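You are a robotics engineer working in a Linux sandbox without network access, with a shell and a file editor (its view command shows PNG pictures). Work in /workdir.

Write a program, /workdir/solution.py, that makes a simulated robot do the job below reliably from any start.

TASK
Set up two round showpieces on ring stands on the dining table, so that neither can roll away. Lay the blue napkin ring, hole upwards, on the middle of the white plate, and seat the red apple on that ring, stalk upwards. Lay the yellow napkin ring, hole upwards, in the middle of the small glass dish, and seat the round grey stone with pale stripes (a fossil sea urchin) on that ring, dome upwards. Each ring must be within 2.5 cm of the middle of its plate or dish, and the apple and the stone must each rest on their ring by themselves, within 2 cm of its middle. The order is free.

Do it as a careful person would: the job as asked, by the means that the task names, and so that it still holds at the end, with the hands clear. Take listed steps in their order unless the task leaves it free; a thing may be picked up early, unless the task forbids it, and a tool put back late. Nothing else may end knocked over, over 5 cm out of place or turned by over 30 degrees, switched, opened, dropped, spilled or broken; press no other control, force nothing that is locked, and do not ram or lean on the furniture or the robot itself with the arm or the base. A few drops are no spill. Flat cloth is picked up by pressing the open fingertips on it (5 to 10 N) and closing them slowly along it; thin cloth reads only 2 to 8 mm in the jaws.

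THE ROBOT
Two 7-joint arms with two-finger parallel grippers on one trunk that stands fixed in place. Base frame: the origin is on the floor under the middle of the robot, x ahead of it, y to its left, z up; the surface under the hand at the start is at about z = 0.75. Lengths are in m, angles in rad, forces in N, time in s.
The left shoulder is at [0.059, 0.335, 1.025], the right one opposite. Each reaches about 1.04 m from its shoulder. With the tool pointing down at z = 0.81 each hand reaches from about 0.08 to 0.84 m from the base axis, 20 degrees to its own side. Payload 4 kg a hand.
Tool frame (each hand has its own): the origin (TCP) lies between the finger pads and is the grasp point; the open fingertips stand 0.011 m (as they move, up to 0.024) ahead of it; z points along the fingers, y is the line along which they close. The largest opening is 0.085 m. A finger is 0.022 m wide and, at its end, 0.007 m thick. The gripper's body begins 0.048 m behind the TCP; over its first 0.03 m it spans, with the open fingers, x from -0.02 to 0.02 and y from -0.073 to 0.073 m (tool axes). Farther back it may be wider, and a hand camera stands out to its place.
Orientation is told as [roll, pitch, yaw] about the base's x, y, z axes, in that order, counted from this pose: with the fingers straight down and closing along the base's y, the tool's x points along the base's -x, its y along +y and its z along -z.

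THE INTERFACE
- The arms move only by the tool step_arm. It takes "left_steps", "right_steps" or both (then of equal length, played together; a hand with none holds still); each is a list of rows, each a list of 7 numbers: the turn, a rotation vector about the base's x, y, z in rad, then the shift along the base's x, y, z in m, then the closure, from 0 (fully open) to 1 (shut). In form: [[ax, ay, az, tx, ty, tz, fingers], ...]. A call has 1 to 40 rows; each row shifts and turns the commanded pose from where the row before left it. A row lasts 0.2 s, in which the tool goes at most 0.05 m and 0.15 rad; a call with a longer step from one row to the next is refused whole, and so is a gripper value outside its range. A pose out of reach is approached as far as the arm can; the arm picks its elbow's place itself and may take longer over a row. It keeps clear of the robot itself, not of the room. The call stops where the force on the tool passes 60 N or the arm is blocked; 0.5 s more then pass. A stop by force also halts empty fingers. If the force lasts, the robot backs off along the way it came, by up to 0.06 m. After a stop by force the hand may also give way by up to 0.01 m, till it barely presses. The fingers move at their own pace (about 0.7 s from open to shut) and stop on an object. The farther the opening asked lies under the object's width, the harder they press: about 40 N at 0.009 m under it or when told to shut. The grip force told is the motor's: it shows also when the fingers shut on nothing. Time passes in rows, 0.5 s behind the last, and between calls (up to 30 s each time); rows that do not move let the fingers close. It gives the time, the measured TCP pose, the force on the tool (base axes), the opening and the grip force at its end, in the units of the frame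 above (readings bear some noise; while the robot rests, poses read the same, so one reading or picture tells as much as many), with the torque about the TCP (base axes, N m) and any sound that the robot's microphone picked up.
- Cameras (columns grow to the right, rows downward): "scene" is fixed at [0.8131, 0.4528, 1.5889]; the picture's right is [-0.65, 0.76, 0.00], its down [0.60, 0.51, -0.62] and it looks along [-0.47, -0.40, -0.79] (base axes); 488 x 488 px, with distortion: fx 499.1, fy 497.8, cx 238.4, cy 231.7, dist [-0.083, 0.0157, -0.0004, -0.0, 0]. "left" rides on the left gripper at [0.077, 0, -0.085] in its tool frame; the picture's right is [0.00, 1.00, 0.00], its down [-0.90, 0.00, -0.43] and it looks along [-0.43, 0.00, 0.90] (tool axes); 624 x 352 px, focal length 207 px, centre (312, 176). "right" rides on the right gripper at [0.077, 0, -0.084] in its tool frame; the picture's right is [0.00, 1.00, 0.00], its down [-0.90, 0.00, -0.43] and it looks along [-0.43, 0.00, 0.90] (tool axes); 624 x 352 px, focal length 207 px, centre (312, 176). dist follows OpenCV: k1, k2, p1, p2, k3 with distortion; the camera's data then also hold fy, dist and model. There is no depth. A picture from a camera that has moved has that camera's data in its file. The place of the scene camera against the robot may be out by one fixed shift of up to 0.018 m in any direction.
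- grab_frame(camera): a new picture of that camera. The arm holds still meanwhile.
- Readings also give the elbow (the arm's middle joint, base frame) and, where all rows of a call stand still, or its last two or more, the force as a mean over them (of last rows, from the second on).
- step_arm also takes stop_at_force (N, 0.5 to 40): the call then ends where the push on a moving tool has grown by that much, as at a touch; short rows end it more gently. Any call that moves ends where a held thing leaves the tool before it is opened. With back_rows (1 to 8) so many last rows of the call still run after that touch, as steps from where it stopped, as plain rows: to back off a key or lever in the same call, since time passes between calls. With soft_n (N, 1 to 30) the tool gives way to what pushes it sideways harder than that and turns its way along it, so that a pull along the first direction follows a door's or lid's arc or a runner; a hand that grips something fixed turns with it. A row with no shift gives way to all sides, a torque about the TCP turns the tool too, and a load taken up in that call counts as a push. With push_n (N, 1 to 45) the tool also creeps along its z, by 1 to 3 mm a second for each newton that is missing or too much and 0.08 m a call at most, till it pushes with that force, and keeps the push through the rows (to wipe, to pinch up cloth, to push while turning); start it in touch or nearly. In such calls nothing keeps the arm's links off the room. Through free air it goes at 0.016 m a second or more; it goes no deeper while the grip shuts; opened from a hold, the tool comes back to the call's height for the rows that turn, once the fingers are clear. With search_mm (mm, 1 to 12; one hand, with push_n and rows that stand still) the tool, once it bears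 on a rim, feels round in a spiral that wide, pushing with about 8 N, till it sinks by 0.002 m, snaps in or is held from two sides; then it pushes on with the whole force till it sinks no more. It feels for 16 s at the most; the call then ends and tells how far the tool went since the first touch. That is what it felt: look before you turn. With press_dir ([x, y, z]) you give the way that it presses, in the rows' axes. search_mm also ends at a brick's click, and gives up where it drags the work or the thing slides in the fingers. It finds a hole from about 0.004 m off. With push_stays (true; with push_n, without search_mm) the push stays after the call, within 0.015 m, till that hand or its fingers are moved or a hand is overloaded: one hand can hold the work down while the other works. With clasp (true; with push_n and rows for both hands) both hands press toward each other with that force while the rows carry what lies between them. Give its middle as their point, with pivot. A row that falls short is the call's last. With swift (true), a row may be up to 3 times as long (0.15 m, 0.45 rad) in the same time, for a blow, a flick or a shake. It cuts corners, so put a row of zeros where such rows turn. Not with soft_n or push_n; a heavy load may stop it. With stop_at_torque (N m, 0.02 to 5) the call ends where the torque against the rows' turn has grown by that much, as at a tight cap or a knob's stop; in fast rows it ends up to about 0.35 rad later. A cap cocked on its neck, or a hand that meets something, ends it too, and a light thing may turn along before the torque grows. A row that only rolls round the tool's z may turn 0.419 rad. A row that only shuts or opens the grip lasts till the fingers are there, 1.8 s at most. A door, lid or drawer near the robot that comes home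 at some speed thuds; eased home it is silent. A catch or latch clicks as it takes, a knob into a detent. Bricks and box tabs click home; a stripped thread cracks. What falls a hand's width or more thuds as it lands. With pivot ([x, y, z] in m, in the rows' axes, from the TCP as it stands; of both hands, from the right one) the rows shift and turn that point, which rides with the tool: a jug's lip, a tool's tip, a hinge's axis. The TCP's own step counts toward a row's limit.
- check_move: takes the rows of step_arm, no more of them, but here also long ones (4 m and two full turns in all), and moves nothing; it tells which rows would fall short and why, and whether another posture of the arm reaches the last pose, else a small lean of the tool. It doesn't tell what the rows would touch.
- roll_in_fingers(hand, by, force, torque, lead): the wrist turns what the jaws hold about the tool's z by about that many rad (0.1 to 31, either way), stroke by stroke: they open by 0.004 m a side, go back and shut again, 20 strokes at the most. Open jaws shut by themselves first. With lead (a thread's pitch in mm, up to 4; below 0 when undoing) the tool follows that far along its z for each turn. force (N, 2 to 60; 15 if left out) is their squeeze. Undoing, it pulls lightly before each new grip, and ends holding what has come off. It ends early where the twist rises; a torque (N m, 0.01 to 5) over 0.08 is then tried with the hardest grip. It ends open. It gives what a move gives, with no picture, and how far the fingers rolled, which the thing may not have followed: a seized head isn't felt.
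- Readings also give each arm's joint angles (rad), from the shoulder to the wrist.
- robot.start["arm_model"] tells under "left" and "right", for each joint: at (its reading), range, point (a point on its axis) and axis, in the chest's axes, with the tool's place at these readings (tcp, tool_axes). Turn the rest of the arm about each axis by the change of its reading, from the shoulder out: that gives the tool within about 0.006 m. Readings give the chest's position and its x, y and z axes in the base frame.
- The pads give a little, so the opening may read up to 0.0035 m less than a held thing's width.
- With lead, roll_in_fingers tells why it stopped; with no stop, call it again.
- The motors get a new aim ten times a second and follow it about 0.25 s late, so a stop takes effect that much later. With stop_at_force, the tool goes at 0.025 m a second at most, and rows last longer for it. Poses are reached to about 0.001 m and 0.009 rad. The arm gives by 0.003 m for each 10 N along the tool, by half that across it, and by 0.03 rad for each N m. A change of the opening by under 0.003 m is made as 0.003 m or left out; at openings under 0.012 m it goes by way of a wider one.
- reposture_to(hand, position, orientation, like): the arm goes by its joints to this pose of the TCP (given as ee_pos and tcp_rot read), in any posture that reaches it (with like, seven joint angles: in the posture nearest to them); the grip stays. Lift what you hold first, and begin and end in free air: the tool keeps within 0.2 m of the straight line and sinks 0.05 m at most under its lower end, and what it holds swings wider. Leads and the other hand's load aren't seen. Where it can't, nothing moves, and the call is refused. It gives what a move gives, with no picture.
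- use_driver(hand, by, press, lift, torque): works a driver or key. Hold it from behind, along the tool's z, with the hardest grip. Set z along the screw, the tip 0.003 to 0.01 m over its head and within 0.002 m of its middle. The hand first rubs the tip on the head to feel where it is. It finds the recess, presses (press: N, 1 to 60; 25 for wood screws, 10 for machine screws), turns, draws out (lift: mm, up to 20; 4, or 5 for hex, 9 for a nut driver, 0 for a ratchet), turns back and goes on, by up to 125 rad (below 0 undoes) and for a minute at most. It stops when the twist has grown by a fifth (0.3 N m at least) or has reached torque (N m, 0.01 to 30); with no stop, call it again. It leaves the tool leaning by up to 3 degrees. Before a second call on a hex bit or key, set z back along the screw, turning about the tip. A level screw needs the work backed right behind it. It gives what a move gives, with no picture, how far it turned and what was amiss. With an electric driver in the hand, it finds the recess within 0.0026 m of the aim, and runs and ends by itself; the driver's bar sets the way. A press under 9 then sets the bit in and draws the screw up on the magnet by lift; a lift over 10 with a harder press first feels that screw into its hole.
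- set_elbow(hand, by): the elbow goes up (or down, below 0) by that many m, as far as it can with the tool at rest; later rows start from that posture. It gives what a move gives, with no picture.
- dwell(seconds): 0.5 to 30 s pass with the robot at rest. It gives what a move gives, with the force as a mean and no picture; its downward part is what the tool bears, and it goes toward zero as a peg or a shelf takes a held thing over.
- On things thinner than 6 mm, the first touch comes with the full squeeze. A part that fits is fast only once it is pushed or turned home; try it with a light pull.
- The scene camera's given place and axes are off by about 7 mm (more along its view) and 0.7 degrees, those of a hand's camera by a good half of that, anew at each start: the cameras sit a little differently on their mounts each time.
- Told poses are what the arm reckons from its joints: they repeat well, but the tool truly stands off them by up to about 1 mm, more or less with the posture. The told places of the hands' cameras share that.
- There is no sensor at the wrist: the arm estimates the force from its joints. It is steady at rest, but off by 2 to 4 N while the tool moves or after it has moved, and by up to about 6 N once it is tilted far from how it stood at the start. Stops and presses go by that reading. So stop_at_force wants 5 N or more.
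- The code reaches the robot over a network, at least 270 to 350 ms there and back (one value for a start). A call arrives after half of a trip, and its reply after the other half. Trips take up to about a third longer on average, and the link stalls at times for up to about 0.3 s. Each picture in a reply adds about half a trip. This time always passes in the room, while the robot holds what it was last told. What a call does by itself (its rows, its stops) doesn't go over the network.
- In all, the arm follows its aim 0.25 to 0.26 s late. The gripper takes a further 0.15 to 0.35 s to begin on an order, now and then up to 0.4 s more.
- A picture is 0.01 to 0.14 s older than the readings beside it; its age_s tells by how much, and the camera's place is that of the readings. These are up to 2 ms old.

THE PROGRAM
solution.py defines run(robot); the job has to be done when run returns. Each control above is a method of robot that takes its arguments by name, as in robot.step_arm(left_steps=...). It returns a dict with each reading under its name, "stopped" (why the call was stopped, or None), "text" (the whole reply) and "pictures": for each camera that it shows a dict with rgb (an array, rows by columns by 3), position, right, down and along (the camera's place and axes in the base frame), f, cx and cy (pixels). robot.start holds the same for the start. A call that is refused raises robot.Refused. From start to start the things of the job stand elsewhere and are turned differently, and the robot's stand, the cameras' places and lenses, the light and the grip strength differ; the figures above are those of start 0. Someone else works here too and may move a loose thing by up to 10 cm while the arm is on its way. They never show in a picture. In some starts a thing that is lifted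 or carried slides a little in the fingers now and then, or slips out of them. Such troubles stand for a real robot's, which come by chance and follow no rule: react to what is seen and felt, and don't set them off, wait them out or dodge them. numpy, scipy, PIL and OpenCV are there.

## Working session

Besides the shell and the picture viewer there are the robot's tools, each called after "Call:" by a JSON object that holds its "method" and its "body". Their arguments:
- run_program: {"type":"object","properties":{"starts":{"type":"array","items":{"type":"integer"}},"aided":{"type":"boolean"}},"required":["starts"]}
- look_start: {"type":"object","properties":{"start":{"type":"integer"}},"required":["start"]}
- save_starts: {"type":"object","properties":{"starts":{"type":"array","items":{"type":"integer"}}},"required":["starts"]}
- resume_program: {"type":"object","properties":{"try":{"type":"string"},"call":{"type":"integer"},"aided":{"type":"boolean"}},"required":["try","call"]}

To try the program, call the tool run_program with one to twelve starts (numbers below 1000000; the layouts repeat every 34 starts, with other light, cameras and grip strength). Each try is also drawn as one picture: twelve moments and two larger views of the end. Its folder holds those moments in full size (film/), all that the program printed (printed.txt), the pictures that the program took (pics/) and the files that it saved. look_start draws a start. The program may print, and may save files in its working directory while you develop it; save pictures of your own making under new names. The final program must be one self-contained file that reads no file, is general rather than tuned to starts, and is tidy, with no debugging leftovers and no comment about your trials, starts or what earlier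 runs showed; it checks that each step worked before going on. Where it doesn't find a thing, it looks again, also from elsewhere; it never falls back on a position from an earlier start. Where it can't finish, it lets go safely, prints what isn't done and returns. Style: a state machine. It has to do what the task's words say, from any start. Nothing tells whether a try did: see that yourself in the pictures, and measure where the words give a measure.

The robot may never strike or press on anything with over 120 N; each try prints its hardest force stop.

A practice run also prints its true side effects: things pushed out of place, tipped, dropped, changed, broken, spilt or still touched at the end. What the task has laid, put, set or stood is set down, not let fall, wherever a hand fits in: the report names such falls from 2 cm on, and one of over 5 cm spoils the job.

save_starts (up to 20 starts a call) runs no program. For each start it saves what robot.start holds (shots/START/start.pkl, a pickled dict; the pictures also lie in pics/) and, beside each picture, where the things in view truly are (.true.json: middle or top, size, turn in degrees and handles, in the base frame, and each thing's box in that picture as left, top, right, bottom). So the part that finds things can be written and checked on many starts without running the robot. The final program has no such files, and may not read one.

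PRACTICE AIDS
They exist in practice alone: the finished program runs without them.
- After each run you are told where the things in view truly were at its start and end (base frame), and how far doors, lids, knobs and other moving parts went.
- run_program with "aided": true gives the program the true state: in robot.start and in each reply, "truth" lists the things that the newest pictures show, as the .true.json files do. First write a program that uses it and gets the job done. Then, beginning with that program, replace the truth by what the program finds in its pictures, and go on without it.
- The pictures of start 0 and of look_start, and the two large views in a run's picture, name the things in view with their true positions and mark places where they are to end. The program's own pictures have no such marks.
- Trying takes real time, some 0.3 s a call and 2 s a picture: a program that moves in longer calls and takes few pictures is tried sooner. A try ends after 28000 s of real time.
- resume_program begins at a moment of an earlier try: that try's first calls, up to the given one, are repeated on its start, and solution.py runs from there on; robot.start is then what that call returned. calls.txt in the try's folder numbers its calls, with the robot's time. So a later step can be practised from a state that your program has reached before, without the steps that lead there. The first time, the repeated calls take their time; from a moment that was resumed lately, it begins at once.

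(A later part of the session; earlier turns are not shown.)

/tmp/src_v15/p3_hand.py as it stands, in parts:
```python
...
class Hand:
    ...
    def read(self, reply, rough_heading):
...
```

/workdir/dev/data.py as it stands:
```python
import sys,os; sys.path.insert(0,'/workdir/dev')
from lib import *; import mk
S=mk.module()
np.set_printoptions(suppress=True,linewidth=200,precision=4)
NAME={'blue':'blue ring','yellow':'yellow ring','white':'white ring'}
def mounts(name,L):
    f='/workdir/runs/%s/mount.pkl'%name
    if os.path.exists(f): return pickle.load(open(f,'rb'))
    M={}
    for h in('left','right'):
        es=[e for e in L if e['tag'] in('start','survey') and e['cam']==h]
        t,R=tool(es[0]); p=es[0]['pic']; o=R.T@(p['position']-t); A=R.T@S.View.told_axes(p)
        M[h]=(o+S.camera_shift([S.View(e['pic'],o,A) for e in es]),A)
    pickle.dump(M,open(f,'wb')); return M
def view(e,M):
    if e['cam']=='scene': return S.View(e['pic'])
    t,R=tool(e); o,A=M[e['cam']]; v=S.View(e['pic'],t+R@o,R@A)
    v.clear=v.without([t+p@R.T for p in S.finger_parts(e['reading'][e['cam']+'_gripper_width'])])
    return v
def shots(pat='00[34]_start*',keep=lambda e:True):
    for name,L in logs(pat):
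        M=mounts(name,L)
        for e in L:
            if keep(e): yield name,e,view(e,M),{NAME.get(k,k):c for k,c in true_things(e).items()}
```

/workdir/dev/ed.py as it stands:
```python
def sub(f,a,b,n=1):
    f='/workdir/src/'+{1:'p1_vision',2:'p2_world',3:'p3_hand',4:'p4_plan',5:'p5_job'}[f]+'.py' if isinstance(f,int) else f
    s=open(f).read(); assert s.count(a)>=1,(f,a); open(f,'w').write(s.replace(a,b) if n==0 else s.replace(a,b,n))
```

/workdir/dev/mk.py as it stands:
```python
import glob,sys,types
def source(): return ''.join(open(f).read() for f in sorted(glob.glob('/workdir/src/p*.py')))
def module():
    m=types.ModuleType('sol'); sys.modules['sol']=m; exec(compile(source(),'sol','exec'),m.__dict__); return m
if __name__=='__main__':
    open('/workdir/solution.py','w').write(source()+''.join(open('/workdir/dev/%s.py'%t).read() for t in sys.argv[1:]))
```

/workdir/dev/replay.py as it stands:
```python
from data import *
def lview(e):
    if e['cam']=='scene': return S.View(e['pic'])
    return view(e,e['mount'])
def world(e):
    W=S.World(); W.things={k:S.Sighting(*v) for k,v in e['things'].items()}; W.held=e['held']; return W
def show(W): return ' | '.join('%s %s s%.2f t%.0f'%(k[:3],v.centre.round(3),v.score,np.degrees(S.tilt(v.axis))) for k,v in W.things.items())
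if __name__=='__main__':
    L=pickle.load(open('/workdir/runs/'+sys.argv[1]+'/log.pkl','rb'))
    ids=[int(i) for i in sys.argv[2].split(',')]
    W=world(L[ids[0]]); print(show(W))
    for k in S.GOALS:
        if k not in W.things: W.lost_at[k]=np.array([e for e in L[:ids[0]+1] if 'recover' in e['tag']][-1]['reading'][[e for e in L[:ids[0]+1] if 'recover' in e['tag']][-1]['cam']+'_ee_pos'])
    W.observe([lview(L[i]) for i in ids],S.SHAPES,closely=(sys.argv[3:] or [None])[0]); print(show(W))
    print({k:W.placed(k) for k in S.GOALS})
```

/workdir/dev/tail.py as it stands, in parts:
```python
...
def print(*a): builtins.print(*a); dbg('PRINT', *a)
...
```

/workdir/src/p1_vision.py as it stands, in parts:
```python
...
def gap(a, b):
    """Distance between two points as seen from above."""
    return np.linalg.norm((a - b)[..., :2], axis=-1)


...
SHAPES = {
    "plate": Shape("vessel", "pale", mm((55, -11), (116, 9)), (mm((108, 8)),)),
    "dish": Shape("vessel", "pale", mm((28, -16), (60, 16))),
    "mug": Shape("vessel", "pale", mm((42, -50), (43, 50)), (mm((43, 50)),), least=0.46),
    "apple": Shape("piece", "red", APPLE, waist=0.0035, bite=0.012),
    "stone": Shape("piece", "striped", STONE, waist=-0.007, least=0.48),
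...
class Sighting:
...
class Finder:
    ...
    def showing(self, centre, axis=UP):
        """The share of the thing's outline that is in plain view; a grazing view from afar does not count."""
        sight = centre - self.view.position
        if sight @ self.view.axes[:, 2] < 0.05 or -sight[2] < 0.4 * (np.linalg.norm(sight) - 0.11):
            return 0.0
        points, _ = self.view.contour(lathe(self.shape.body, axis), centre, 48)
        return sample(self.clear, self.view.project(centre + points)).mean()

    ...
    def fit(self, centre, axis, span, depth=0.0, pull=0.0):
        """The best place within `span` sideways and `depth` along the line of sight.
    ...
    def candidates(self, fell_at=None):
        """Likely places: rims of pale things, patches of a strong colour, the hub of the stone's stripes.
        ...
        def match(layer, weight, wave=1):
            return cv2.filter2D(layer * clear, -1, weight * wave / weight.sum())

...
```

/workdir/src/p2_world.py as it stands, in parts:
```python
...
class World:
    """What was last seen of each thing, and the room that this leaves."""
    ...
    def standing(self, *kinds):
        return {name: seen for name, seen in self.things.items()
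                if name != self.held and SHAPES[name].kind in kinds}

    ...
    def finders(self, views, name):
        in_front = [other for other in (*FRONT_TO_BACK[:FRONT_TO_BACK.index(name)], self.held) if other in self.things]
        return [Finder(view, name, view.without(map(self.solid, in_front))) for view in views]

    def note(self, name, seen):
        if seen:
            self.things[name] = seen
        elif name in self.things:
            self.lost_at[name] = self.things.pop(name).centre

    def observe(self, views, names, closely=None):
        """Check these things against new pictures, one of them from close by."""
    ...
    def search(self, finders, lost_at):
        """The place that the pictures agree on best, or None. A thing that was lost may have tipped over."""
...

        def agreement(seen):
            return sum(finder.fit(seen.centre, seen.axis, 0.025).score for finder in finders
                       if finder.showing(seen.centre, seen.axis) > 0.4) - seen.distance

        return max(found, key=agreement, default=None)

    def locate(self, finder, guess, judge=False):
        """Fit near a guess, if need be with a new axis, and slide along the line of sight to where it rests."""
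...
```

Call:
{"method": "run_program", "body": {"starts": [44,41,49,50,51,53], "aided": true}}

```text
start 44: the program ran to its end; ended at 422 s after 257 calls; force stops 0; side effects: none; picture: runs/019_start44/film.png
truly, at the start (base frame, m): napkin ring middle [0.45, -0.3, 0.763], turned 90.0 degrees; table plate top [0.455, -0.01, 0.755], turned 90.0 degrees; apple middle [0.64, 0.13, 0.787], turned 90.0 degrees; napkin ring middle [0.48, 0.314, 0.763], turned 3.0 degrees; table dish top [0.64, 0.13, 0.754], turned 90.0 degrees; fossil sea urchin middle [0.67, -0.02, 0.763], turned 90.0 degrees; chequered mug middle [0.556, -0.177, 0.8], turned -70.0 degrees; glass dish middle [0.64, 0.13, 0.766], turned 90.0 degrees; napkin ring middle [0.6, -0.35, 0.763], turned 90.0 degrees; dinner plate middle [0.455, -0.01, 0.761], turned 90.0 degrees
truly, at the end (base frame, m): napkin ring middle [0.456, -0.01, 0.768], turned 61.0 degrees; table plate top [0.455, -0.01, 0.755], turned 90.0 degrees; apple middle [0.456, -0.011, 0.814], turned 66.0 degrees; napkin ring middle [0.641, 0.131, 0.767], turned 41.0 degrees; table dish top [0.64, 0.131, 0.754], turned 90.0 degrees; fossil sea urchin middle [0.642, 0.132, 0.793], turned -114.0 degrees; chequered mug middle [0.556, -0.177, 0.8], turned -70.0 degrees; napkin ring middle [0.6, -0.35, 0.763], turned 90.0 degrees; glass dish middle [0.64, 0.131, 0.766], turned 90.0 degrees; dinner plate middle [0.455, -0.01, 0.761], turned 90.0 degrees
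CARRY: nothing is left between the fingers
CARRY: nothing is left between the fingers
CARRY: nothing is left between the fingers
CARRY: nothing is left between the fingers
CARRY: nothing is left between the fingers
CARRY: nothing is left between the fingers
Done: the blue ring stands on the plate.
Done: the apple stands on the blue ring.
Done: the yellow ring stands on the dish.
Done: the stone stands on the yellow ring.

start 41: the program ran to its end; ended at 278 s after 184 calls; force stops 0; side effects: none; picture: runs/019_start41/film.png
truly, at the start (base frame, m): napkin ring middle [0.45, -0.3, 0.763], turned 90.0 degrees; table plate top [0.455, -0.01, 0.755], turned 90.0 degrees; apple middle [0.64, 0.13, 0.787], turned 90.0 degrees; napkin ring middle [0.543, 0.265, 0.763], turned -76.0 degrees; table dish top [0.64, 0.13, 0.754], turned 90.0 degrees; fossil sea urchin middle [0.67, -0.02, 0.763], turned 90.0 degrees; chequered mug middle [0.556, -0.177, 0.8], turned -70.0 degrees; dinner plate middle [0.455, -0.01, 0.761], turned 90.0 degrees; napkin ring middle [0.6, -0.35, 0.763], turned 90.0 degrees; glass dish middle [0.64, 0.13, 0.766], turned 90.0 degrees
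truly, at the end (base frame, m): napkin ring middle [0.455, -0.011, 0.768], turned 34.0 degrees; table plate top [0.455, -0.01, 0.755], turned 90.0 degrees; apple middle [0.454, -0.011, 0.814], turned 69.0 degrees; napkin ring middle [0.643, 0.129, 0.767], turned -41.0 degrees; table dish top [0.64, 0.131, 0.754], turned 90.0 degrees; fossil sea urchin middle [0.645, 0.129, 0.793], turned 100.0 degrees; chequered mug middle [0.556, -0.177, 0.8], turned -70.0 degrees; napkin ring middle [0.6, -0.35, 0.763], turned 90.0 degrees; glass dish middle [0.64, 0.131, 0.766], turned 90.0 degrees; dinner plate middle [0.455, -0.01, 0.761], turned 90.0 degrees
CARRY: nothing is left between the fingers
CARRY: nothing is left between the fingers
CARRY: nothing is left between the fingers
Done: the blue ring stands on the plate.
Done: the apple stands on the blue ring.
Done: the yellow ring stands on the dish.
Done: the stone stands on the yellow ring.

start 49: the program ran to its end; ended at 877 s after 547 calls; force stops 0; side effects: none; picture: runs/019_start49/film.png
truly, at the start (base frame, m): napkin ring middle [0.45, -0.3, 0.763], turned 90.0 degrees; table plate top [0.455, -0.01, 0.755], turned 90.0 degrees; apple middle [0.64, 0.13, 0.787], turned 90.0 degrees; napkin ring middle [0.502, 0.26, 0.763], turned -41.0 degrees; table dish top [0.64, 0.13, 0.754], turned 90.0 degrees; fossil sea urchin middle [0.67, -0.02, 0.763], turned 90.0 degrees; chequered mug middle [0.556, -0.177, 0.8], turned -70.0 degrees; napkin ring middle [0.6, -0.35, 0.763], turned 90.0 degrees; dinner plate middle [0.455, -0.01, 0.761], turned 90.0 degrees; glass dish middle [0.64, 0.13, 0.766], turned 90.0 degrees
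truly, at the end (base frame, m): napkin ring middle [0.455, -0.01, 0.768], turned -54.0 degrees; table plate top [0.455, -0.01, 0.755], turned 90.0 degrees; apple middle [0.455, -0.008, 0.814], turned 14.0 degrees; napkin ring middle [0.643, 0.131, 0.767], turned -155.0 degrees; table dish top [0.638, 0.13, 0.754], turned 94.0 degrees; fossil sea urchin middle [0.642, 0.132, 0.793], turned -166.0 degrees; chequered mug middle [0.556, -0.177, 0.8], turned -70.0 degrees; napkin ring middle [0.6, -0.35, 0.763], turned 90.0 degrees; glass dish middle [0.638, 0.13, 0.766], turned 94.0 degrees; dinner plate middle [0.455, -0.01, 0.761], turned 90.0 degrees
CARRY: nothing is left between the fingers
CARRY: nothing is left between the fingers
CARRY: nothing is left between the fingers
CARRY: nothing is left between the fingers
CARRY: nothing is left between the fingers
CARRY: nothing is left between the fingers
Done: the blue ring stands on the plate.
Done: the apple stands on the blue ring.
Done: the yellow ring stands on the dish.
Done: the stone stands on the yellow ring.

start 50: the program ran to its end; ended at 293 s after 180 calls; force stops 0; side effects: none; picture: runs/019_start50/film.png
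truly, at the start (base frame, m): napkin ring middle [0.45, -0.3, 0.763], turned 90.0 degrees; table plate top [0.455, -0.01, 0.755], turned 90.0 degrees; apple middle [0.64, 0.13, 0.787], turned 90.0 degrees; napkin ring middle [0.41, 0.321, 0.763], turned -140.0 degrees; table dish top [0.64, 0.13, 0.754], turned 90.0 degrees; fossil sea urchin middle [0.67, -0.02, 0.763], turned 90.0 degrees; chequered mug middle [0.556, -0.177, 0.8], turned -70.0 degrees; napkin ring middle [0.6, -0.35, 0.763], turned 90.0 degrees; glass dish middle [0.64, 0.13, 0.766], turned 90.0 degrees; dinner plate middle [0.455, -0.01, 0.761], turned 90.0 degrees
truly, at the end (base frame, m): napkin ring middle [0.456, -0.011, 0.768], turned 87.0 degrees; table plate top [0.455, -0.01, 0.755], turned 90.0 degrees; apple middle [0.455, -0.01, 0.814], turned 64.0 degrees; napkin ring middle [0.64, 0.129, 0.767], turned -136.0 degrees; table dish top [0.64, 0.13, 0.754], turned 90.0 degrees; fossil sea urchin middle [0.639, 0.13, 0.793], turned 76.0 degrees; chequered mug middle [0.556, -0.177, 0.8], turned -70.0 degrees; napkin ring middle [0.6, -0.35, 0.763], turned 90.0 degrees; glass dish middle [0.64, 0.13, 0.766], turned 90.0 degrees; dinner plate middle [0.455, -0.01, 0.761], turned 90.0 degrees
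CARRY: nothing is left between the fingers
CARRY: nothing is left between the fingers
CARRY: nothing is left between the fingers
Done: the blue ring stands on the plate.
Done: the apple stands on the blue ring.
Done: the yellow ring stands on the dish.
Done: the stone stands on the yellow ring.

start 51: the program ran to its end; ended at 408 s after 246 calls; force stops 0; side effects: napkin ring was let fall 5 cm into its place; picture: runs/019_start51/film.png
truly, at the start (base frame, m): napkin ring middle [0.45, -0.3, 0.763], turned 90.0 degrees; table plate top [0.455, -0.01, 0.755], turned 90.0 degrees; apple middle [0.64, 0.13, 0.787], turned 90.0 degrees; napkin ring middle [0.471, 0.349, 0.763], turned -5.0 degrees; table dish top [0.64, 0.13, 0.754], turned 90.0 degrees; fossil sea urchin middle [0.67, -0.02, 0.763], turned 90.0 degrees; chequered mug middle [0.556, -0.177, 0.8], turned -70.0 degrees; napkin ring middle [0.6, -0.35, 0.763], turned 90.0 degrees; dinner plate middle [0.455, -0.01, 0.761], turned 90.0 degrees; glass dish middle [0.64, 0.13, 0.766], turned 90.0 degrees
truly, at the end (base frame, m): napkin ring middle [0.455, -0.01, 0.768], turned 116.0 degrees; table plate top [0.455, -0.01, 0.755], turned 90.0 degrees; apple middle [0.454, -0.007, 0.814], turned -159.0 degrees; napkin ring middle [0.644, 0.135, 0.767], turned 54.0 degrees; table dish top [0.646, 0.132, 0.754], turned 88.0 degrees; fossil sea urchin middle [0.644, 0.137, 0.793], turned 78.0 degrees; chequered mug middle [0.556, -0.177, 0.8], turned -70.0 degrees; napkin ring middle [0.6, -0.35, 0.763], turned 90.0 degrees; glass dish middle [0.646, 0.132, 0.766], turned 88.0 degrees; dinner plate middle [0.455, -0.01, 0.761], turned 90.0 degrees
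CARRY: nothing is left between the fingers
CARRY: nothing is left between the fingers
CARRY: nothing is left between the fingers
CARRY: nothing is left between the fingers
Done: the blue ring stands on the plate.
Done: the apple stands on the blue ring.
Done: the yellow ring stands on the dish.
Done: the stone stands on the yellow ring.

start 53: the program ran to its end; ended at 331 s after 223 calls; force stops 0; side effects: none; picture: runs/019_start53/film.png
truly, at the start (base frame, m): napkin ring middle [0.45, -0.25, 0.763], turned 90.0 degrees; table plate top [0.455, 0.04, 0.755], turned 90.0 degrees; apple middle [0.64, 0.18, 0.787], turned 90.0 degrees; napkin ring middle [0.531, 0.352, 0.763], turned 148.0 degrees; table dish top [0.64, 0.18, 0.754], turned 90.0 degrees; fossil sea urchin middle [0.67, 0.03, 0.763], turned 90.0 degrees; chequered mug middle [0.556, -0.127, 0.8], turned -70.0 degrees; napkin ring middle [0.6, -0.3, 0.763], turned 90.0 degrees; glass dish middle [0.64, 0.18, 0.766], turned 90.0 degrees; dinner plate middle [0.455, 0.04, 0.761], turned 90.0 degrees
truly, at the end (base frame, m): napkin ring middle [0.457, 0.04, 0.768], turned 155.0 degrees; table plate top [0.455, 0.041, 0.755], turned 90.0 degrees; apple middle [0.458, 0.04, 0.814], turned 125.0 degrees; napkin ring middle [0.642, 0.18, 0.767], turned 164.0 degrees; table dish top [0.64, 0.18, 0.754], turned 90.0 degrees; fossil sea urchin middle [0.643, 0.179, 0.793], turned 71.0 degrees; napkin ring middle [0.6, -0.3, 0.763], turned 90.0 degrees; chequered mug middle [0.556, -0.127, 0.8], turned -70.0 degrees; glass dish middle [0.64, 0.18, 0.766], turned 90.0 degrees; dinner plate middle [0.455, 0.041, 0.761], turned 90.0 degrees
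CARRY: nothing is left between the fingers
CARRY: nothing is left between the fingers
CARRY: nothing is left between the fingers
CARRY: nothing is left between the fingers
CARRY: nothing is left between the fingers
Done: the blue ring stands on the plate.
Done: the apple stands on the blue ring.
Done: the yellow ring stands on the dish.
Done: the stone stands on the yellow ring.
```

```bash
cd /workdir; grep -nE "PRINT|plan|^SEARCH|^REVIEW|GONE" runs/019_start51/out.txt | cut -c1-200 | head -40
```

```text
7:  plan blue ring -> plate right pick [ 5. 10.] place [39. 10.]
20:PRINT FORCED DROP blue ring [ 0.454 -0.051  0.813]
22:PRINT CARRY: nothing is left between the fingers
29:  plan blue ring -> plate right pick [83.  0.] place [39.  0.]
57:  plan apple -> blue ring left pick [-55.   0.] place [-41.   0.]
70:PRINT FORCED DROP apple [0.531 0.05  0.861]
72:PRINT CARRY: nothing is left between the fingers
79:  plan apple -> blue ring left pick [-27.  10.] place [-41.  10.]
90:PRINT  #30 inspected n5 0.1s apple:[0.562 0.088 0.791] s0.75 t45 e[0 0 0]/47 [0.38 0.59 0.71]
92:  plan apple -> [0.5  0.22 0.75] left pick [-122.   40.] place [-15.  -5.]
118:  plan apple -> blue ring left pick [-15.  10.] place [-41.  10.]
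131:PRINT FORCED DROP apple [0.456 0.011 0.834]
133:PRINT CARRY: nothing is left between the fingers
140:  plan apple -> [0.46 0.22 0.75] left pick [-77.  10.] place [-16.  10.]
166:  plan blue ring -> plate left pick [-106.   15.] place [-41.  15.]
193:  plan apple -> blue ring left pick [ 8. 10.] place [-41.  10.]
220:  plan yellow ring -> dish left pick [2. 0.] place [-43.   0.]
233:PRINT FORCED DROP yellow ring [0.632 0.148 0.849]
235:PRINT CARRY: nothing is left between the fingers
242:SEARCH
248:  plan yellow ring -> dish left pick [ 4. 10.] place [-43.   0.]
282:PRINT  #80 inspected n4 8.1s stone:[ 0.67  -0.019  0.765] s0.62 t0 e[0 1 2]/0 [0. 0. 1.]
285:  plan stone -> yellow ring left pick [-30.  15.] place [-43.  15.]
314:REVIEW
319:PRINT Done: the blue ring stands on the plate.
320:PRINT Done: the apple stands on the blue ring.
321:PRINT Done: the yellow ring stands on the dish.
322:PRINT Done: the stone stands on the yellow ring.
```

```bash
cd /workdir; sed -n '233,284p' runs/019_start51/out.txt | sed -E 's/ +/ /g' | cut -c1-220; sed -n '131,140p;166,192p' runs/019_start51/out.txt | sed -E 's/ +/ /g' | cut -c1-220
```

```text
PRINT FORCED DROP yellow ring [0.632 0.148 0.849]
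 277.8 l n15 [0.6441 0.1324 0.8472] err [-0.4 -0.3 -1.4] F [-1.7, 0.3, 0.6] w 0.0536 0.2 
PRINT CARRY: nothing is left between the fingers
RECOVER
 279.2 l n1 [0.6441 0.1325 0.8473] err [0. 0.1 0.1] F [0.1, 0.9, -0.1] w 0.0635 0.0 
 280.4 l n2 [0.6446 0.1325 0.8679] err [0.5 0. 0.6] F [0.6, 0.2, 0.1] w 0.0635 0.0 
 281.6 l n2 [0.6449 0.1327 0.8947] err [ 0.3 0.2 -0.3] F [-1.4, -1.0, 0.0] w 0.0635 0.2 
 #66 obs 6.4s dish:[0.646 0.134 0.766] s0.87 t0 e[1 1 0]/0 | stone:[ 0.67 -0.018 0.764] s0.49 t0 e[0 2 0]/0
CHOOSE
SEARCH
 290.6 l n8 [0.5494 0.2787 1. ] err [-0.6 -1.3 0. ] F [1.7, 0.3, -0.5] w 0.0851 0.0 
 293.4 r n9 [ 0.5499 -0.2795 0.9997] err [-0.1 0.5 -0.3] F [-0.3, 0.8, 2.8] w 0.0851 0.0 
 #69 obs 1.9s mug:[ 0.551 -0.161 0.8 ] s0.58 t0 | yellow:[0.639 0.12 0.772] s0.86 t0 e[-8 -3 5]/180 | white:[0.674 0.101 0.795] s0.46 t0 e[ 27 -22 28]/180
CHOOSE
 299.5 r n9 [ 0.4497 -0.5005 1.0508] err [-0.3 -0.5 0.8] F [1.2, 0.7, 0.3] w 0.0851 0.0 
 plan yellow ring -> dish left pick [ 4. 10.] place [-43. 0.]
APPROACH
 302.0 l n7 [0.6367 0.121 0.8952] err [0.6 0.8 0.2] F [2.0, 3.2, 0.0] w 0.0632 0.0 
 #70 obs 0.6s dish:[0.646 0.135 0.766] s0.88 t0 e[1 2 0]/0 | yellow:[0.648 0.124 0.767] s0.87 t0 e[1 1 0]/180
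 304.8 l n5 [0.6444 0.1236 0.8151] err [-0.7 -0.1 -0. ] F [2.3, 0.1, -1.4] w 0.0632 0.1 
 #71 obs 0.0s yellow:[0.648 0.124 0.768] s0.87 t0 e[1 1 1]/180
 307.4 l n7 [0.6454 0.1239 0.7841] err [0. 0.5 1.2] F [1.0, 2.0, 3.8] w 0.0635 0.3 
 #72 obs 0.0s yellow:[0.648 0.12 0.772] s0.76 t0 e[1 1 1]/170
GRASP
 309.4 l n1 [0.6454 0.124 0.7835] err [ 0. 0.1 -0.6] F [2.0, -0.4, 0.5] w 0.0455 26.3 
 #73 in hand [-0.8 0.2 15.9] yellow:[0.647 0.124 0.768] s0.77 t0 e[0 0 1]/180
CARRY
 311.6 l n5 [0.6449 0.1238 0.8525] err [-0.5 -0.2 0.1] F [0.6, -0.4, 0.3] w 0.0455 27.1 
 313.8 l n7 [0.6479 0.1344 0.8518] err [ 1.1 0. -0.6] F [-2.0, 0.8, 0.0] w 0.0455 26.4 
 #74 in hand [-0.8 0.2 15.9] yellow:[0.647 0.135 0.836] s0.81 t10 e[0 0 1]/170
 #74 obs 6.7s stone:[ 0.674 -0.012 0.765] s0.49 t149 e[4 8 2]/0
SET_DOWN
 322.6 l n6 [0.6458 0.1346 0.7964] err [-1. 0.2 0. ] F [2.1, 1.0, 0.4] w 0.0455 27.0 
 326.5 l n27 [0.647 0.1347 0.7857] err [ 0.2 0.3 15.3] F [0.5, 0.5, 0.1] w 0.0455 26.7 stopped in row 15 (left hand): the force on the tool changed by as much as was asked; the commanded pose now l
 #75 in hand [-1.1 -0.2 15.9] yellow:[0.646 0.136 0.77 ] s0.82 t10 e[0 0 1]/175
 #75 obs 0.3s 
RELEASE
 328.9 l n1 [0.6457 0.134 0.7859] err [-1.3 -0.7 0.2] F [0.3, 0.5, -0.3] w 0.0635 0.0 
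 330.1 l n2 [0.6456 0.1344 0.8062] err [-0.1 0.4 0.3] F [1.0, -0.8, -0.3] w 0.0635 0.1 
 332.0 l n5 [0.6462 0.1349 0.895 ] err [0.6 0.5 0. ] F [-0.5, 1.6, 0.7] w 0.0635 0.1 
 #76 obs 6.5s dish:[0.648 0.133 0.766] s0.87 t0 e[2 1 0]/0 | yellow:[0.645 0.136 0.767] s0.87 t0 e[1 1 0]/180
CHOOSE
INSPECT
 342.6 l n15 [0.4491 0.4995 1.0493] err [-0.9 -0.5 -0.7] F [2.6, -1.4, -0.9] w 0.0851 0.0 
 347.2 r n18 [ 0.6481 -0.025 0.8937] err [ 0.8 0.7 -1.3] F [0.7, -1.6, 2.8] w 0.0851 0.0 
 check: right hand would fall short: row 4 (row 4: joint 4 at its end (1 is at the shoulder); short by 0.027 m and 0.07 rad; no 
 350.6 r n6 [0.5629 0.1337 0.8955] err [-0.8 -0. 0.5] F [-0.7, 2.5, 0.6] w 0.0851 0.1 
 353.7 r n8 [ 0.5419 -0.0816 0.8952] err [ 0.9 -0.2 0.2] F [-0.4, 1.6, 0.3] w 0.0851 0.0 
 356.8 r n8 [ 0.7305 -0.1845 0.8941] err [-0.4 0.6 -0.9] F [-1.2, -1.1, 1.6] w 0.0851 0.1 
PRINT #80 inspected n4 8.1s stone:[ 0.67 -0.019 0.765] s0.62 t0 e[0 1 2]/0 [0. 0. 1.]
CHOOSE
 369.8 r n16 [ 0.4501 -0.4999 1.0501] err [0.1 0.1 0.1] F [-0.1, 0.2, 1.1] w 0.0851 0.0 
PRINT FORCED DROP apple [0.456 0.011 0.834]
 166.8 l n13 [ 0.4521 -0.0078 0.8346] err [-0.3 -0.2 0. ] F [0.4, 1.6, -1.2] w 0.0799 0.0 
PRINT CARRY: nothing is left between the fingers
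RECOVER
 168.2 l n1 [ 0.4523 -0.0076 0.8348] err [0.2 0.2 0.2] F [0.3, 1.4, -1.2] w 0.0851 0.1 
 169.4 l n2 [ 0.4524 -0.0074 0.8552] err [0.1 0.2 0.4] F [0.3, 1.1, -0.2] w 0.0851 0.1 
 170.6 l n2 [ 0.4519 -0.0068 0.8949] err [-0.5 0.6 -0.1] F [0.6, 1.7, -1.3] w 0.0851 0.2 
 #41 obs 0.5s apple:[ 0.451 -0. 0.786] s0.74 t0 e[ 0 1 -2]/1 | blue:[ 0.438 -0.057 0.769] s0.77 t0 e[-2 1 0]/2
CHOOSE
 plan apple -> [0.46 0.22 0.75] left pick [-77. 10.] place [-16. 10.]
 plan blue ring -> plate left pick [-106. 15.] place [-41. 15.]
APPROACH
 204.4 l n14 [ 0.4406 -0.0551 0.8946] err [ 0.8 -0.2 -0.4] F [0.5, 1.3, -2.0] w 0.0628 0.0 
 #48 obs 0.7s blue:[ 0.439 -0.058 0.768] s0.75 t0 e[-1 0 0]/0
 207.1 l n4 [ 0.4398 -0.0538 0.8164] err [-0.7 -0. -0.6] F [0.4, 1.9, -1.5] w 0.0628 0.0 
 #49 obs 0.0s blue:[ 0.439 -0.058 0.769] s0.73 t0 e[-1 0 1]/0
 209.8 l n7 [ 0.4403 -0.0544 0.7843] err [0.5 0.1 0.4] F [1.3, 1.3, 0.9] w 0.0628 0.1 
 #50 obs 0.1s blue:[ 0.439 -0.059 0.77 ] s0.67 t0 e[-1 -1 2]/0
GRASP
 211.9 l n1 [ 0.4403 -0.0544 0.7848] err [0. 0. 0.5] F [1.9, 0.7, 0.6] w 0.0425 23.6 
 #51 in hand [-1.1 0.5 16.8] blue:[ 0.439 -0.057 0.768] s0.71 t0 e[-1 1 0]/0
CARRY
 213.5 l n2 [ 0.4401 -0.0542 0.8063] err [-0.2 0.2 -0.3] F [0.9, 2.6, 2.1] w 0.0425 24.0 
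 216.3 l n10 [ 0.4513 -0.0084 0.8071] err [-0.3 -0.5 0.5] F [-0.7, 0.9, 0.0] w 0.0425 23.7 
 #52 in hand [-1.4 0.1 16.8] blue:[ 0.453 -0.01 0.791] s0.74 t0 e[-1 1 1]/0
 #52 obs 0.4s plate:[ 0.455 -0.009 0.761] s0.89 t0 e[0 1 0]/0
SET_DOWN
 218.3 l n2 [ 0.4522 -0.0069 0.7934] err [-0.4 0.2 -1.2] F [0.8, 1.4, 1.4] w 0.0425 23.7 
 222.0 l n25 [ 0.4523 -0.0073 0.785 ] err [-0.3 -0.2 16.4] F [2.0, 1.9, 0.0] w 0.0425 23.9 stopped in row 14 (left hand): the force on the tool changed by as much as was asked; the commanded pose now l
 #53 in hand [-1.4 0.1 16.8] blue:[ 0.454 -0.009 0.768] s0.73 t0 e[-1 1 0]/0
 #53 obs 0.4s plate:[ 0.455 -0.009 0.761] s0.86 t0 e[0 1 0]/0
RELEASE
 224.3 l n1 [ 0.4524 -0.0075 0.7849] err [ 0.1 -0.2 -0.1] F [0.0, 0.4, 0.3] w 0.0628 0.0 
 225.5 l n2 [ 0.452 -0.007 0.8054] err [-0.4 0.5 0.5] F [-1.0, 1.6, -1.3] w 0.0628 0.0 
 227.2 l n5 [ 0.4527 -0.0067 0.8949] err [ 0.7 0.3 -0.1] F [0.8, 0.5, -0.2] w 0.0628 0.0 
 #54 obs 6.4s blue:[ 0.455 -0.008 0.768] s0.81 t0 e[0 2 0]/0
CHOOSE
```

```bash
cd /workdir; grep -noE "#[0-9]+ obs|white:[^|]*" runs/019_start51/out.txt | grep -B1 white | cut -c1-200; cat > dev/heights.py <<'E'
import sys,re,glob
for d in sorted(glob.glob('/workdir/runs/%s_*'%sys.argv[1])):
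    t=open(d+'/out.txt').read().split('\n'); out=[]; name=None
    for i,l in enumerate(t):
        m=re.match(r'  plan (\w+).* -> (\S)',l)
        if m: name=m.group(1)+('*' if m.group(2)=='[' else '')
        if l=='CARRY':
            m=next((re.search(r'n\d+ \[ *\S+ +\S+ +([\d.]+)',x) for x in t[i+1:i+4] if re.search(r'n\d+ \[',x)),None)
            if m: out.append('%s %.3f'%(name[:2]+name[-1].strip('abcdefghijklmnopqrstuvwxyz'),float(m.group(1))))
    print(d[-8:],' '.join(out))
E
python3 dev/heights.py 019; python3 dev/heights.py 011
```

```text
4:#7 obs
4:white:[0.672 0.107 0.795] s0.62 t0 e[ 201 -242   32]/0
--
245:#69 obs
245:white:[0.674 0.101 0.795] s0.46 t0 e[ 27 -22  28]/180
--
317:#90 obs
317:white:[0.678 0.111 0.791] s0.48 t0 e[ 34 -24  24]/180
_start41 bl 0.813 bl* 0.816 bl 0.812 bl 0.814 ap 0.835 ye 0.823 ye 0.810 st 0.820
_start44 bl 0.813 bl 0.802 ap 0.836 ap 0.833 ap* 0.832 bl 0.804 ap 0.834 ye 0.823 ye* 0.834 ye 0.823 st 0.820 st 0.822 st 0.820
_start49 bl 0.890 bl 0.800 ap 0.836 ap* 0.835 bl 0.800 ap 0.836 bl* 0.870 ap* 0.828 bl 0.813 ap* 0.804 ap* 0.807 ap* 0.805 ap* 0.808 ap 0.835 ye 0.822 ye 0.823 st 0.821 ye* 0.833 st* 0.825 ye 0.823 st 0.820 st 0.823
_start50 bl 0.813 bl 0.799 ap 0.859 ap* 0.822 bl 0.800 ap 0.835 ye 0.850 ye 0.849 st 0.845
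_start51 bl 0.813 bl 0.806 ap 0.861 ap* 0.826 ap 0.833 ap* 0.829 bl 0.806 ap 0.837 ye 0.849 ye 0.853 st 0.847
_start53 bl 0.813 bl 0.801 ap 0.836 ap 0.838 ap* 0.902 bl 0.800 ap 0.835 ye 0.823 ye 0.823 st 0.822 st 0.821
1_start0 bl 0.890 ap 0.841 ye 0.823 st 0.827
1_start1 bl 0.905 ap 0.842 ye 0.822 st 0.826
_start12 bl 0.905 ap 0.842 ye 0.822 ye 0.821 st 0.825
1_start2 bl 0.906 ap 0.841 ye 0.823 st 0.825
1_start3 bl 0.811 ap 0.904 ye 0.904 st 0.827
1_start4 bl 0.905 ap 0.842 ye 0.824 st 0.824
1_start5 bl 0.905 ap 0.904 ye 0.905 st 0.827
1_start6 bl 0.905 ap 0.905 ye 0.906 ye 0.905 st 0.825
1_start7 bl 0.889 ap 0.840 ye 0.822 st 0.886 st 0.833 st 0.826
1_start9 bl 0.905 ap* 0.905 ap 0.905 ye 0.905 st 0.825
```

```bash
cd /workdir; for s in 41 44 49 50 51 53; do sed -n 4p runs/019_start$s/out.txt | grep -oE "white:[^|]*"; done; for s in 40 41 44 45 47 48; do sed -n 4p runs/018_start$s/out.txt | grep -oE "white:[^|]*"; done; cat dev/t_h2.py; python3 - <<'E'
import sys; sys.path.insert(0,'dev')
from replay import *
for r in ('019_start51','019_start50'):
  L=pickle.load(open('runs/%s/log.pkl'%r,'rb'))
  vs=[lview(L[i]) for i in (5,6,7)]; W=S.World(); W.observe(vs,[n for n in S.SHAPES if n!='white ring'])
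  F=W.finders(vs,'white ring')
  for k,f in enumerate(F):
    for c in f.candidates():
        s=W.locate(f,S.Sighting(c,S.UP))
        if s.score>0.5: print(r,k,s.centre.round(3),round(s.score,2),[(round(float(g.showing(s.centre)),2),round(float(g.fit(s.centre,S.UP,0.025).score),2)) for g in F],round(s.distance,2))
E
```

```text
white:[ 0.599 -0.349  0.763] s0.89 t0 e[-1  1  0]/0
white:[ 0.6   -0.351  0.763] s0.85 t0 e[ 0 -1  0]/0
white:[ 0.6   -0.352  0.763] s0.90 t0 e[ 0 -2  0]/0
white:[0.672 0.103 0.795] s0.63 t0 e[ 262 -218   32]/0
white:[0.672 0.107 0.795] s0.62 t0 e[ 201 -242   32]/0
white:[ 0.602 -0.302  0.763] s0.89 t0 e[ 2 -2  0]/0
white:[ 0.6   -0.35   0.763] s0.86 t0 e[0 0 0]/0
white:[ 0.6   -0.349  0.763] s0.89 t0 e[0 1 0]/0
white:[ 0.601 -0.351  0.763] s0.86 t0 e[ 1 -1  0]/0
white:[ 0.6   -0.299  0.763] s0.90 t0 e[0 1 0]/0
white:[ 0.649 -0.352  0.763] s0.86 t0 e[-1 -2  0]/0
white:[ 0.601 -0.35   0.763] s0.88 t0 e[1 0 0]/0
from replay import *
for name,L in logs('0[01][3481]_*'):
    if 'mount' in L[5]: V=[lview(L[i]) for i in (5,6,7)]
    else: M=mounts(name,L); V=[view(e,M) for e in L if e['tag']=='survey']
    W=S.World(); W.observe(V,S.SHAPES); W.find_handle(V)
    t=[t for e in L[:8] for t in e['truth'] if 'mug' in t['name']][0]; a=np.radians(t['yaw']); c=np.array(t['centre'])-0.0195*np.array([np.cos(a),np.sin(a),0])
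    m=W.things.get('mug')
    sg=sum(S.Finder(v,'mug',v.clear).handle(m.centre) for v in V); b=np.argmax(sg)
    print(name,len(W.things),'%.2f'%m.score,(1000*(m.centre-c)).round(),np.degrees(np.arctan2(W.handle[:,1],W.handle[:,0])).round(),'%.2f'%sg.max(),'%.2f'%np.roll(sg,-b)[5:-4].max())
019_start51 1 [ 0.6   -0.349  0.763] 0.86 [(0.0, 0.0), (1.0, 0.86), (1.0, 0.43)] 0.35
019_start51 2 [ 0.432 -0.295  0.763] 0.78 [(0.0, 0.01), (0.54, 0.35), (0.49, 0.78)] 0.95
019_start51 2 [ 0.662 -0.022  0.763] 0.66 [(0.63, 0.18), (0.63, 0.26), (0.53, 0.66)] 0.9
019_start50 1 [ 0.599 -0.351  0.763] 0.85 [(0.0, 0.0), (1.0, 0.85), (1.0, 0.08)] 0.36
019_start50 2 [0.808 0.586 0.763] 0.58 [(1.0, 0.28), (0.0, 0.0), (1.0, 0.58)] 1.45
```

```bash
cd /workdir; sed -n 4p runs/019_start51/out.txt | cut -c1-700;  python3 - <<'E'
import sys; sys.path.insert(0,'dev')
from replay import *
for r in ('019_start51','019_start50'):
  L=pickle.load(open('runs/%s/log.pkl'%r,'rb'))
  print([e['tag']+e['cam'] for e in L[:9]])
  vs=[lview(L[i]) for i in (5,6,7)]; W=S.World(); W.observe(vs,S.SHAPES); print(show(W))
E
grep -n "def view" -A8 dev/data.py
```

```text
  #7 obs 2.6s plate:[ 0.457 -0.012  0.761] s0.67 t0 e[ 2 -2  0]/0 | dish:[0.64  0.134 0.766] s0.88 t0 e[0 4 0]/0 | mug:[ 0.552 -0.159  0.8  ] s0.57 t0 | apple:[0.64  0.132 0.786] s0.88 t0 e[ 0  2 -1]/0 | stone:[ 0.671 -0.019  0.764] s0.67 t0 e[1 1 0]/0 | blue:[ 0.45  -0.298  0.763] s0.85 t0 e[0 2 0]/0 | yellow:[0.47  0.351 0.763] s0.85 t0 e[-1  2  0]/0 | white:[0.672 0.107 0.795] s0.62 t0 e[ 201 -242   32]/0
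['startscene', 'startleft', 'startright', '3 survey left', '4 survey right', '5 survey left', '6 survey right', '7 survey scene', '8 approach blueright']
pla [ 0.457 -0.012  0.761] s0.67 t0 | dis [0.637 0.133 0.766] s0.86 t0 | mug [ 0.552 -0.159  0.8  ] s0.57 t0 | app [0.64  0.132 0.786] s0.88 t0 | sto [ 0.671 -0.019  0.764] s0.67 t0 | blu [ 0.45  -0.298  0.763] s0.85 t0 | yel [0.47  0.351 0.763] s0.85 t0 | whi [ 0.6   -0.349  0.763] s0.86 t0
['startscene', 'startleft', 'startright', '3 survey left', '4 survey right', '5 survey left', '6 survey right', '7 survey scene', '8 approach blueright']
pla [ 0.454 -0.011  0.761] s0.67 t0 | dis [0.639 0.132 0.766] s0.87 t0 | mug [ 0.551 -0.161  0.8  ] s0.57 t0 | app [0.64  0.13  0.786] s0.90 t0 | sto [ 0.669 -0.021  0.764] s0.67 t0 | blu [ 0.447 -0.3    0.763] s0.84 t0 | yel [0.41  0.323 0.763] s0.83 t0 | whi [ 0.599 -0.351  0.763] s0.85 t0
15:def view(e,M):
16-    if e['cam']=='scene': return S.View(e['pic'])
17-    t,R=tool(e); o,A=M[e['cam']]; v=S.View(e['pic'],t+R@o,R@A)
18-    v.clear=v.without([t+p@R.T for p in S.finger_parts(e['reading'][e['cam']+'_gripper_width'])])
19-    return v
20-def shots(pat='00[34]_start*',keep=lambda e:True):
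21-    for name,L in logs(pat):
22-        M=mounts(name,L)
23-        for e in L:
```

```bash
cd /workdir; python3 - <<'E'
import sys; sys.path.insert(0,'dev')
from ed import sub
sub(2,'''        def agreement(seen):
            return sum(finder.fit(seen.centre, seen.axis, 0.025).score for finder in finders
                       if finder.showing(seen.centre, seen.axis) > 0.4) - seen.distance

        return max(found, key=agreement, default=None)
''','''        def support(seen):
            return seen.score + sum(max(0, finder.fit(seen.centre, seen.axis, 0.025).score - 0.4)
                                    for finder in finders if finder.showing(seen.centre, seen.axis) > 0.4)

        best = max(found, key=support, default=None)
        alike = [seen for seen in found if gap(seen.centre, best.centre) < 0.03]
        return max(alike, key=lambda seen: seen.score - seen.distance, default=None)
''')
E
cat > dev/t_margin.py <<'E'
from replay import *
import glob,re
TN={'apple':'apple','stone':'fossil sea urchin','dish':'glass dish','plate':'dinner plate','mug':'chequered mug'}
seenk=set(); res={n:[] for n in S.SHAPES}
for d in sorted(glob.glob('/workdir/runs/01[1-9]_*'))[::-1]:
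    k=int(d.split('start')[1])
    if k in seenk or k%2!=int(sys.argv[1]): continue
    try: L=pickle.load(open(d+'/log.pkl','rb'))
    except Exception: continue
    if 'mount' not in L[5]: continue
    seenk.add(k); V=[lview(L[i]) for i in (5,6,7)]; W=S.World(); T=[t for e in L[:8] for t in e['truth'] or []]
    for n in S.SHAPES:
        F=W.finders(V,n); shape=S.SHAPES[n]; best=W.search(F,None)
        tr=[np.array(t['centre']) for t in T if t['name']==TN.get(n,'napkin ring')]
        ok=best is not None and min(S.gap(best.centre,t) for t in tr)<0.035
        rivals=[(s.centre,0.75*(shape.radius+S.SHAPES[o].radius)) for o,s in W.standing(shape.kind).items()]
        sup=lambda s: s.score+sum(max(0,f.fit(s.centre,s.axis,0.025).score-0.4) for f in F if f.showing(s.centre)>0.4)
        gh=[0]
        for f in F:
            for c in f.candidates():
                s=W.locate(f,S.Sighting(c,S.UP))
                if s.score>shape.least-0.05 and f.showing(s.centre)>0.5 and all(S.gap(s.centre,r)>q for r,q in rivals) and S.gap(s.centre,best.centre)>0.04: gh.append(sup(s))
        res[n].append((round(sup(best)-max(gh),2),k,round(float(best.distance),2)) if ok else (-9,k)); W.note(n,best)
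for n,r in res.items(): print(n,len(r),[(float(x[0]),)+x[1:] for x in sorted(r)[:3]],'far',sum(len(x)>2 and x[2]>0.7 for x in r))
E
cd dev; (OMP_NUM_THREADS=1 python3 t_margin.py 0 > /tmp/f0 2>&1 & OMP_NUM_THREADS=1 python3 t_margin.py 1 > /tmp/f1 2>&1; wait); cat /tmp/f0 /tmp/f1
```

```text
plate 20 [(1.53, 12, 0.41), (1.61, 50, 0.47), (1.71, 52, 0.47)] far 0
dish 20 [(0.66, 12, 0.44), (0.74, 46, 0.44), (0.85, 50, 0.37)] far 0
mug 20 [(0.39, 50, 0.33), (0.86, 10, 0.33), (0.93, 14, 0.34)] far 0
apple 20 [(1.12, 44, 0.36), (1.18, 36, 0.36), (1.19, 48, 0.36)] far 0
stone 20 [(1.25, 36, 0.47), (1.26, 50, 0.46), (1.48, 52, 0.44)] far 0
blue ring 20 [(1.29, 50, 0.38), (1.37, 52, 0.37), (1.49, 34, 0.37)] far 0
yellow ring 20 [(1.39, 6, 0.92), (1.44, 14, 0.4), (1.49, 4, 0.35)] far 1
white ring 20 [(0.53, 50, 0.36), (0.71, 10, 0.36), (0.72, 36, 0.36)] far 0
plate 20 [(1.44, 17, 0.47), (1.69, 53, 0.48), (1.78, 11, 0.45)] far 0
dish 20 [(1.09, 7, 0.37), (1.11, 41, 0.37), (1.13, 13, 0.39)] far 0
mug 20 [(-9.0, 3), (1.08, 51, 0.33), (1.1, 41, 0.33)] far 0
apple 20 [(0.69, 3, 0.36), (1.13, 51, 0.36), (1.46, 49, 0.35)] far 0
stone 20 [(1.36, 13, 0.48), (1.51, 51, 0.44), (1.56, 1, 0.45)] far 0
blue ring 20 [(-9.0, 19), (0.04, 3, 0.38), (1.18, 51, 0.37)] far 0
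yellow ring 20 [(1.39, 13, 0.35), (1.63, 35, 0.41), (1.66, 45, 0.36)] far 0
white ring 20 [(0.43, 51, 0.35), (0.54, 3, 0.36), (0.81, 45, 0.36)] far 0
```

```bash
cd /workdir; ls -d runs/01*_start3 runs/01*_start19; python3 - <<'E'
import sys,glob; sys.path.insert(0,'dev')
from replay import *
ims=[]
for r in (sorted(glob.glob('runs/01*_start3'))[-1],sorted(glob.glob('runs/01*_start19'))[-1]):
  L=pickle.load(open(r+'/log.pkl','rb'))
  vs=[lview(L[i]) for i in (5,6,7)]; W=S.World(); W.observe(vs,S.SHAPES); print(show(W))
  print([(t['name'],np.round(t['centre'],3).tolist()) for t in L[7]['truth'] if 'ring' in t['name'] or 'mug' in t['name']])
  ims+=[cv2.resize(L[i]['pic']['rgb'][...,::-1],(624,352) if i<7 else (352,352)) for i in (5,6,7)]
cv2.imwrite('dev/m1.png',np.vstack([np.hstack(ims[:3]),np.hstack(ims[3:])]))
E
```

```text
runs/011_start3
runs/015_start19
pla [ 0.455 -0.008  0.761] s0.86 t0 | dis [0.64  0.131 0.766] s0.84 t0 | mug [ 0.568 -0.135  0.8  ] s0.81 t0 | app [0.641 0.129 0.786] s0.87 t0 | sto [ 0.671 -0.021  0.764] s0.76 t0 | blu [ 0.45  -0.301  0.763] s0.87 t0 | yel [0.556 0.268 0.763] s0.85 t0 | whi [ 0.601 -0.352  0.763] s0.87 t0
[('napkin ring', [0.45, -0.3, 0.763]), ('napkin ring', [0.556, 0.268, 0.763]), ('chequered mug', [0.556, -0.177, 0.8]), ('napkin ring', [0.6, -0.35, 0.763])]
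pla [0.453 0.044 0.761] s0.86 t0 | dis [0.639 0.182 0.766] s0.90 t0 | mug [ 0.547 -0.111  0.8  ] s0.80 t0 | app [0.64  0.18  0.786] s0.90 t0 | sto [0.669 0.031 0.764] s0.71 t0 | blu [ 0.459 -0.215  0.763] s0.86 t0 | yel [0.531 0.354 0.763] s0.89 t0 | whi [ 0.602 -0.3    0.763] s0.90 t0
[('napkin ring', [0.45, -0.25, 0.763]), ('napkin ring', [0.531, 0.352, 0.763]), ('napkin ring', [0.6, -0.3, 0.763]), ('chequered mug', [0.556, -0.127, 0.8])]
```

View /workdir/dev/m1.png

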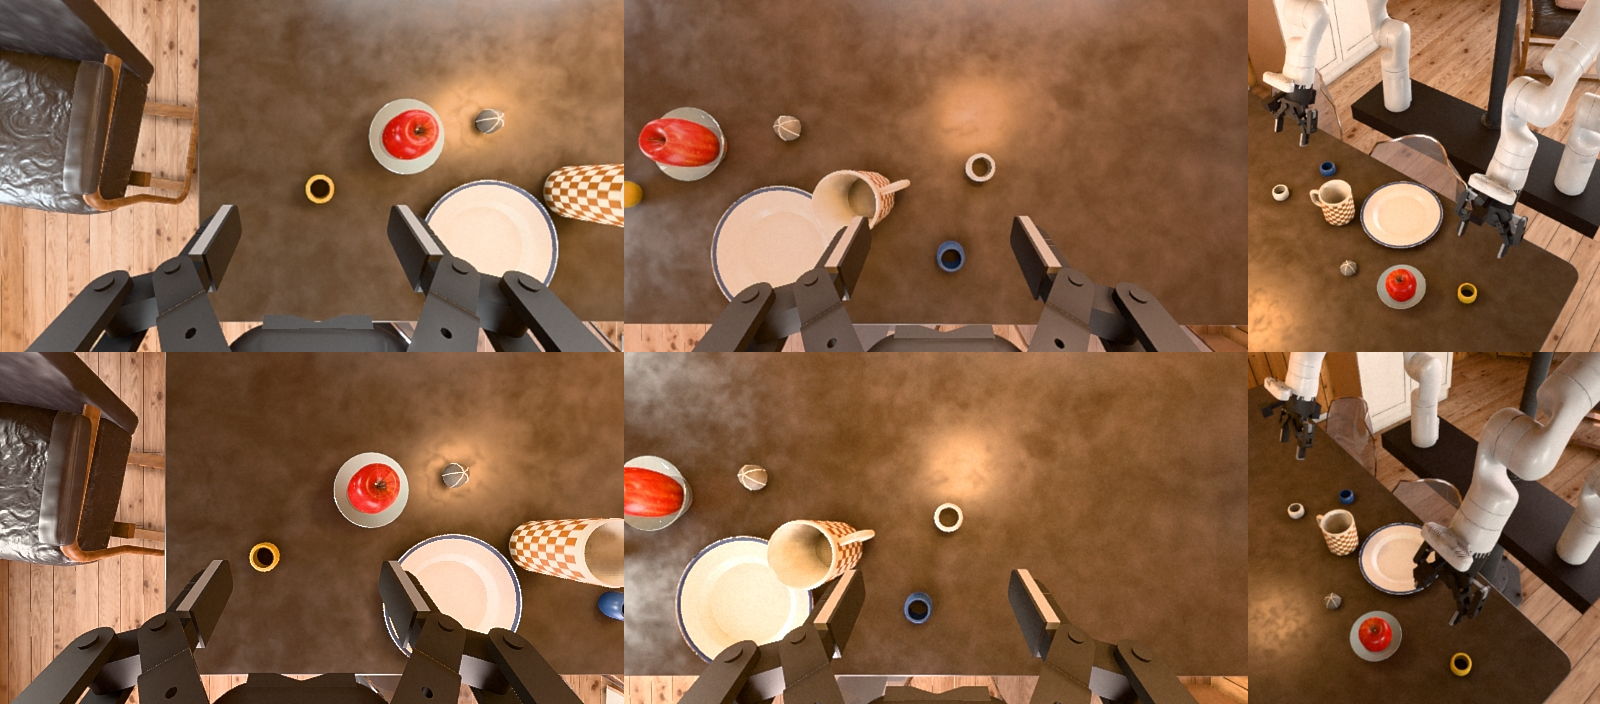

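```bash
cd /workdir; python3 - <<'E'
import sys; sys.path.insert(0,'dev')
from ed import sub
sub(2,'gap(seen.centre, best.centre) < 0.03]','gap(seen.centre, best.centre) < 0.06]')
sub('dev/t_margin.py','>0.04: gh','>0.07: gh')
sub('dev/t_margin.py',"<0.035","<(0.028 if n=='mug' else 0.008)")
sub('dev/t_margin.py',"if ok else (-9,k)","if ok else (-9,k,best.distance,min(S.gap(best.centre,t) for t in tr))")
E
cd dev; (OMP_NUM_THREADS=1 python3 t_margin.py 0 > /tmp/f0 2>&1 & OMP_NUM_THREADS=1 python3 t_margin.py 1 > /tmp/f1 2>&1; wait); cat /tmp/f0 /tmp/f1
```

```text
plate 20 [(1.53, 12, 0.41), (1.61, 50, 0.47), (1.71, 52, 0.47)] far 0
dish 20 [(0.66, 12, 0.44), (0.74, 46, 0.44), (0.85, 50, 0.37)] far 0
mug 20 [(0.39, 50, 0.33), (0.86, 10, 0.33), (0.93, 14, 0.34)] far 0
apple 20 [(1.8, 50, 0.36), (1.85, 36, 0.36), (2.18, 12, 0.43)] far 0
stone 20 [(-9.0, 34, np.float64(0.48091893410968195), np.float64(0.009438735556253375)), (1.25, 36, 0.47), (1.26, 50, 0.46)] far 0
blue ring 20 [(1.29, 50, 0.38), (1.37, 52, 0.37), (1.49, 34, 0.37)] far 0
yellow ring 20 [(-9.0, 6, np.float64(0.915626412384518), np.float64(0.014714389662468413)), (1.44, 14, 0.4), (1.49, 4, 0.35)] far 1
white ring 20 [(0.53, 50, 0.36), (0.71, 10, 0.36), (0.72, 36, 0.36)] far 0
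plate 20 [(1.44, 17, 0.47), (1.69, 53, 0.48), (1.78, 11, 0.45)] far 0
dish 20 [(1.09, 7, 0.37), (1.11, 41, 0.37), (1.13, 13, 0.39)] far 0
mug 20 [(1.08, 51, 0.33), (1.1, 41, 0.33), (1.14, 9, 0.5)] far 0
apple 20 [(2.19, 49, 0.35), (2.2, 41, 0.35), (2.22, 13, 0.37)] far 0
stone 20 [(1.36, 13, 0.48), (1.51, 51, 0.44), (1.56, 1, 0.45)] far 0
blue ring 20 [(1.18, 51, 0.37), (1.27, 9, 0.38), (1.63, 7, 0.37)] far 0
yellow ring 20 [(1.39, 13, 0.35), (1.63, 35, 0.41), (1.66, 45, 0.36)] far 0
white ring 20 [(0.43, 51, 0.35), (0.81, 45, 0.36), (0.99, 1, 0.36)] far 0
```

```bash
cd /workdir; python3 dev/mk.py tail; cp -r src /tmp/src_v16
```

```text
(no output)
```

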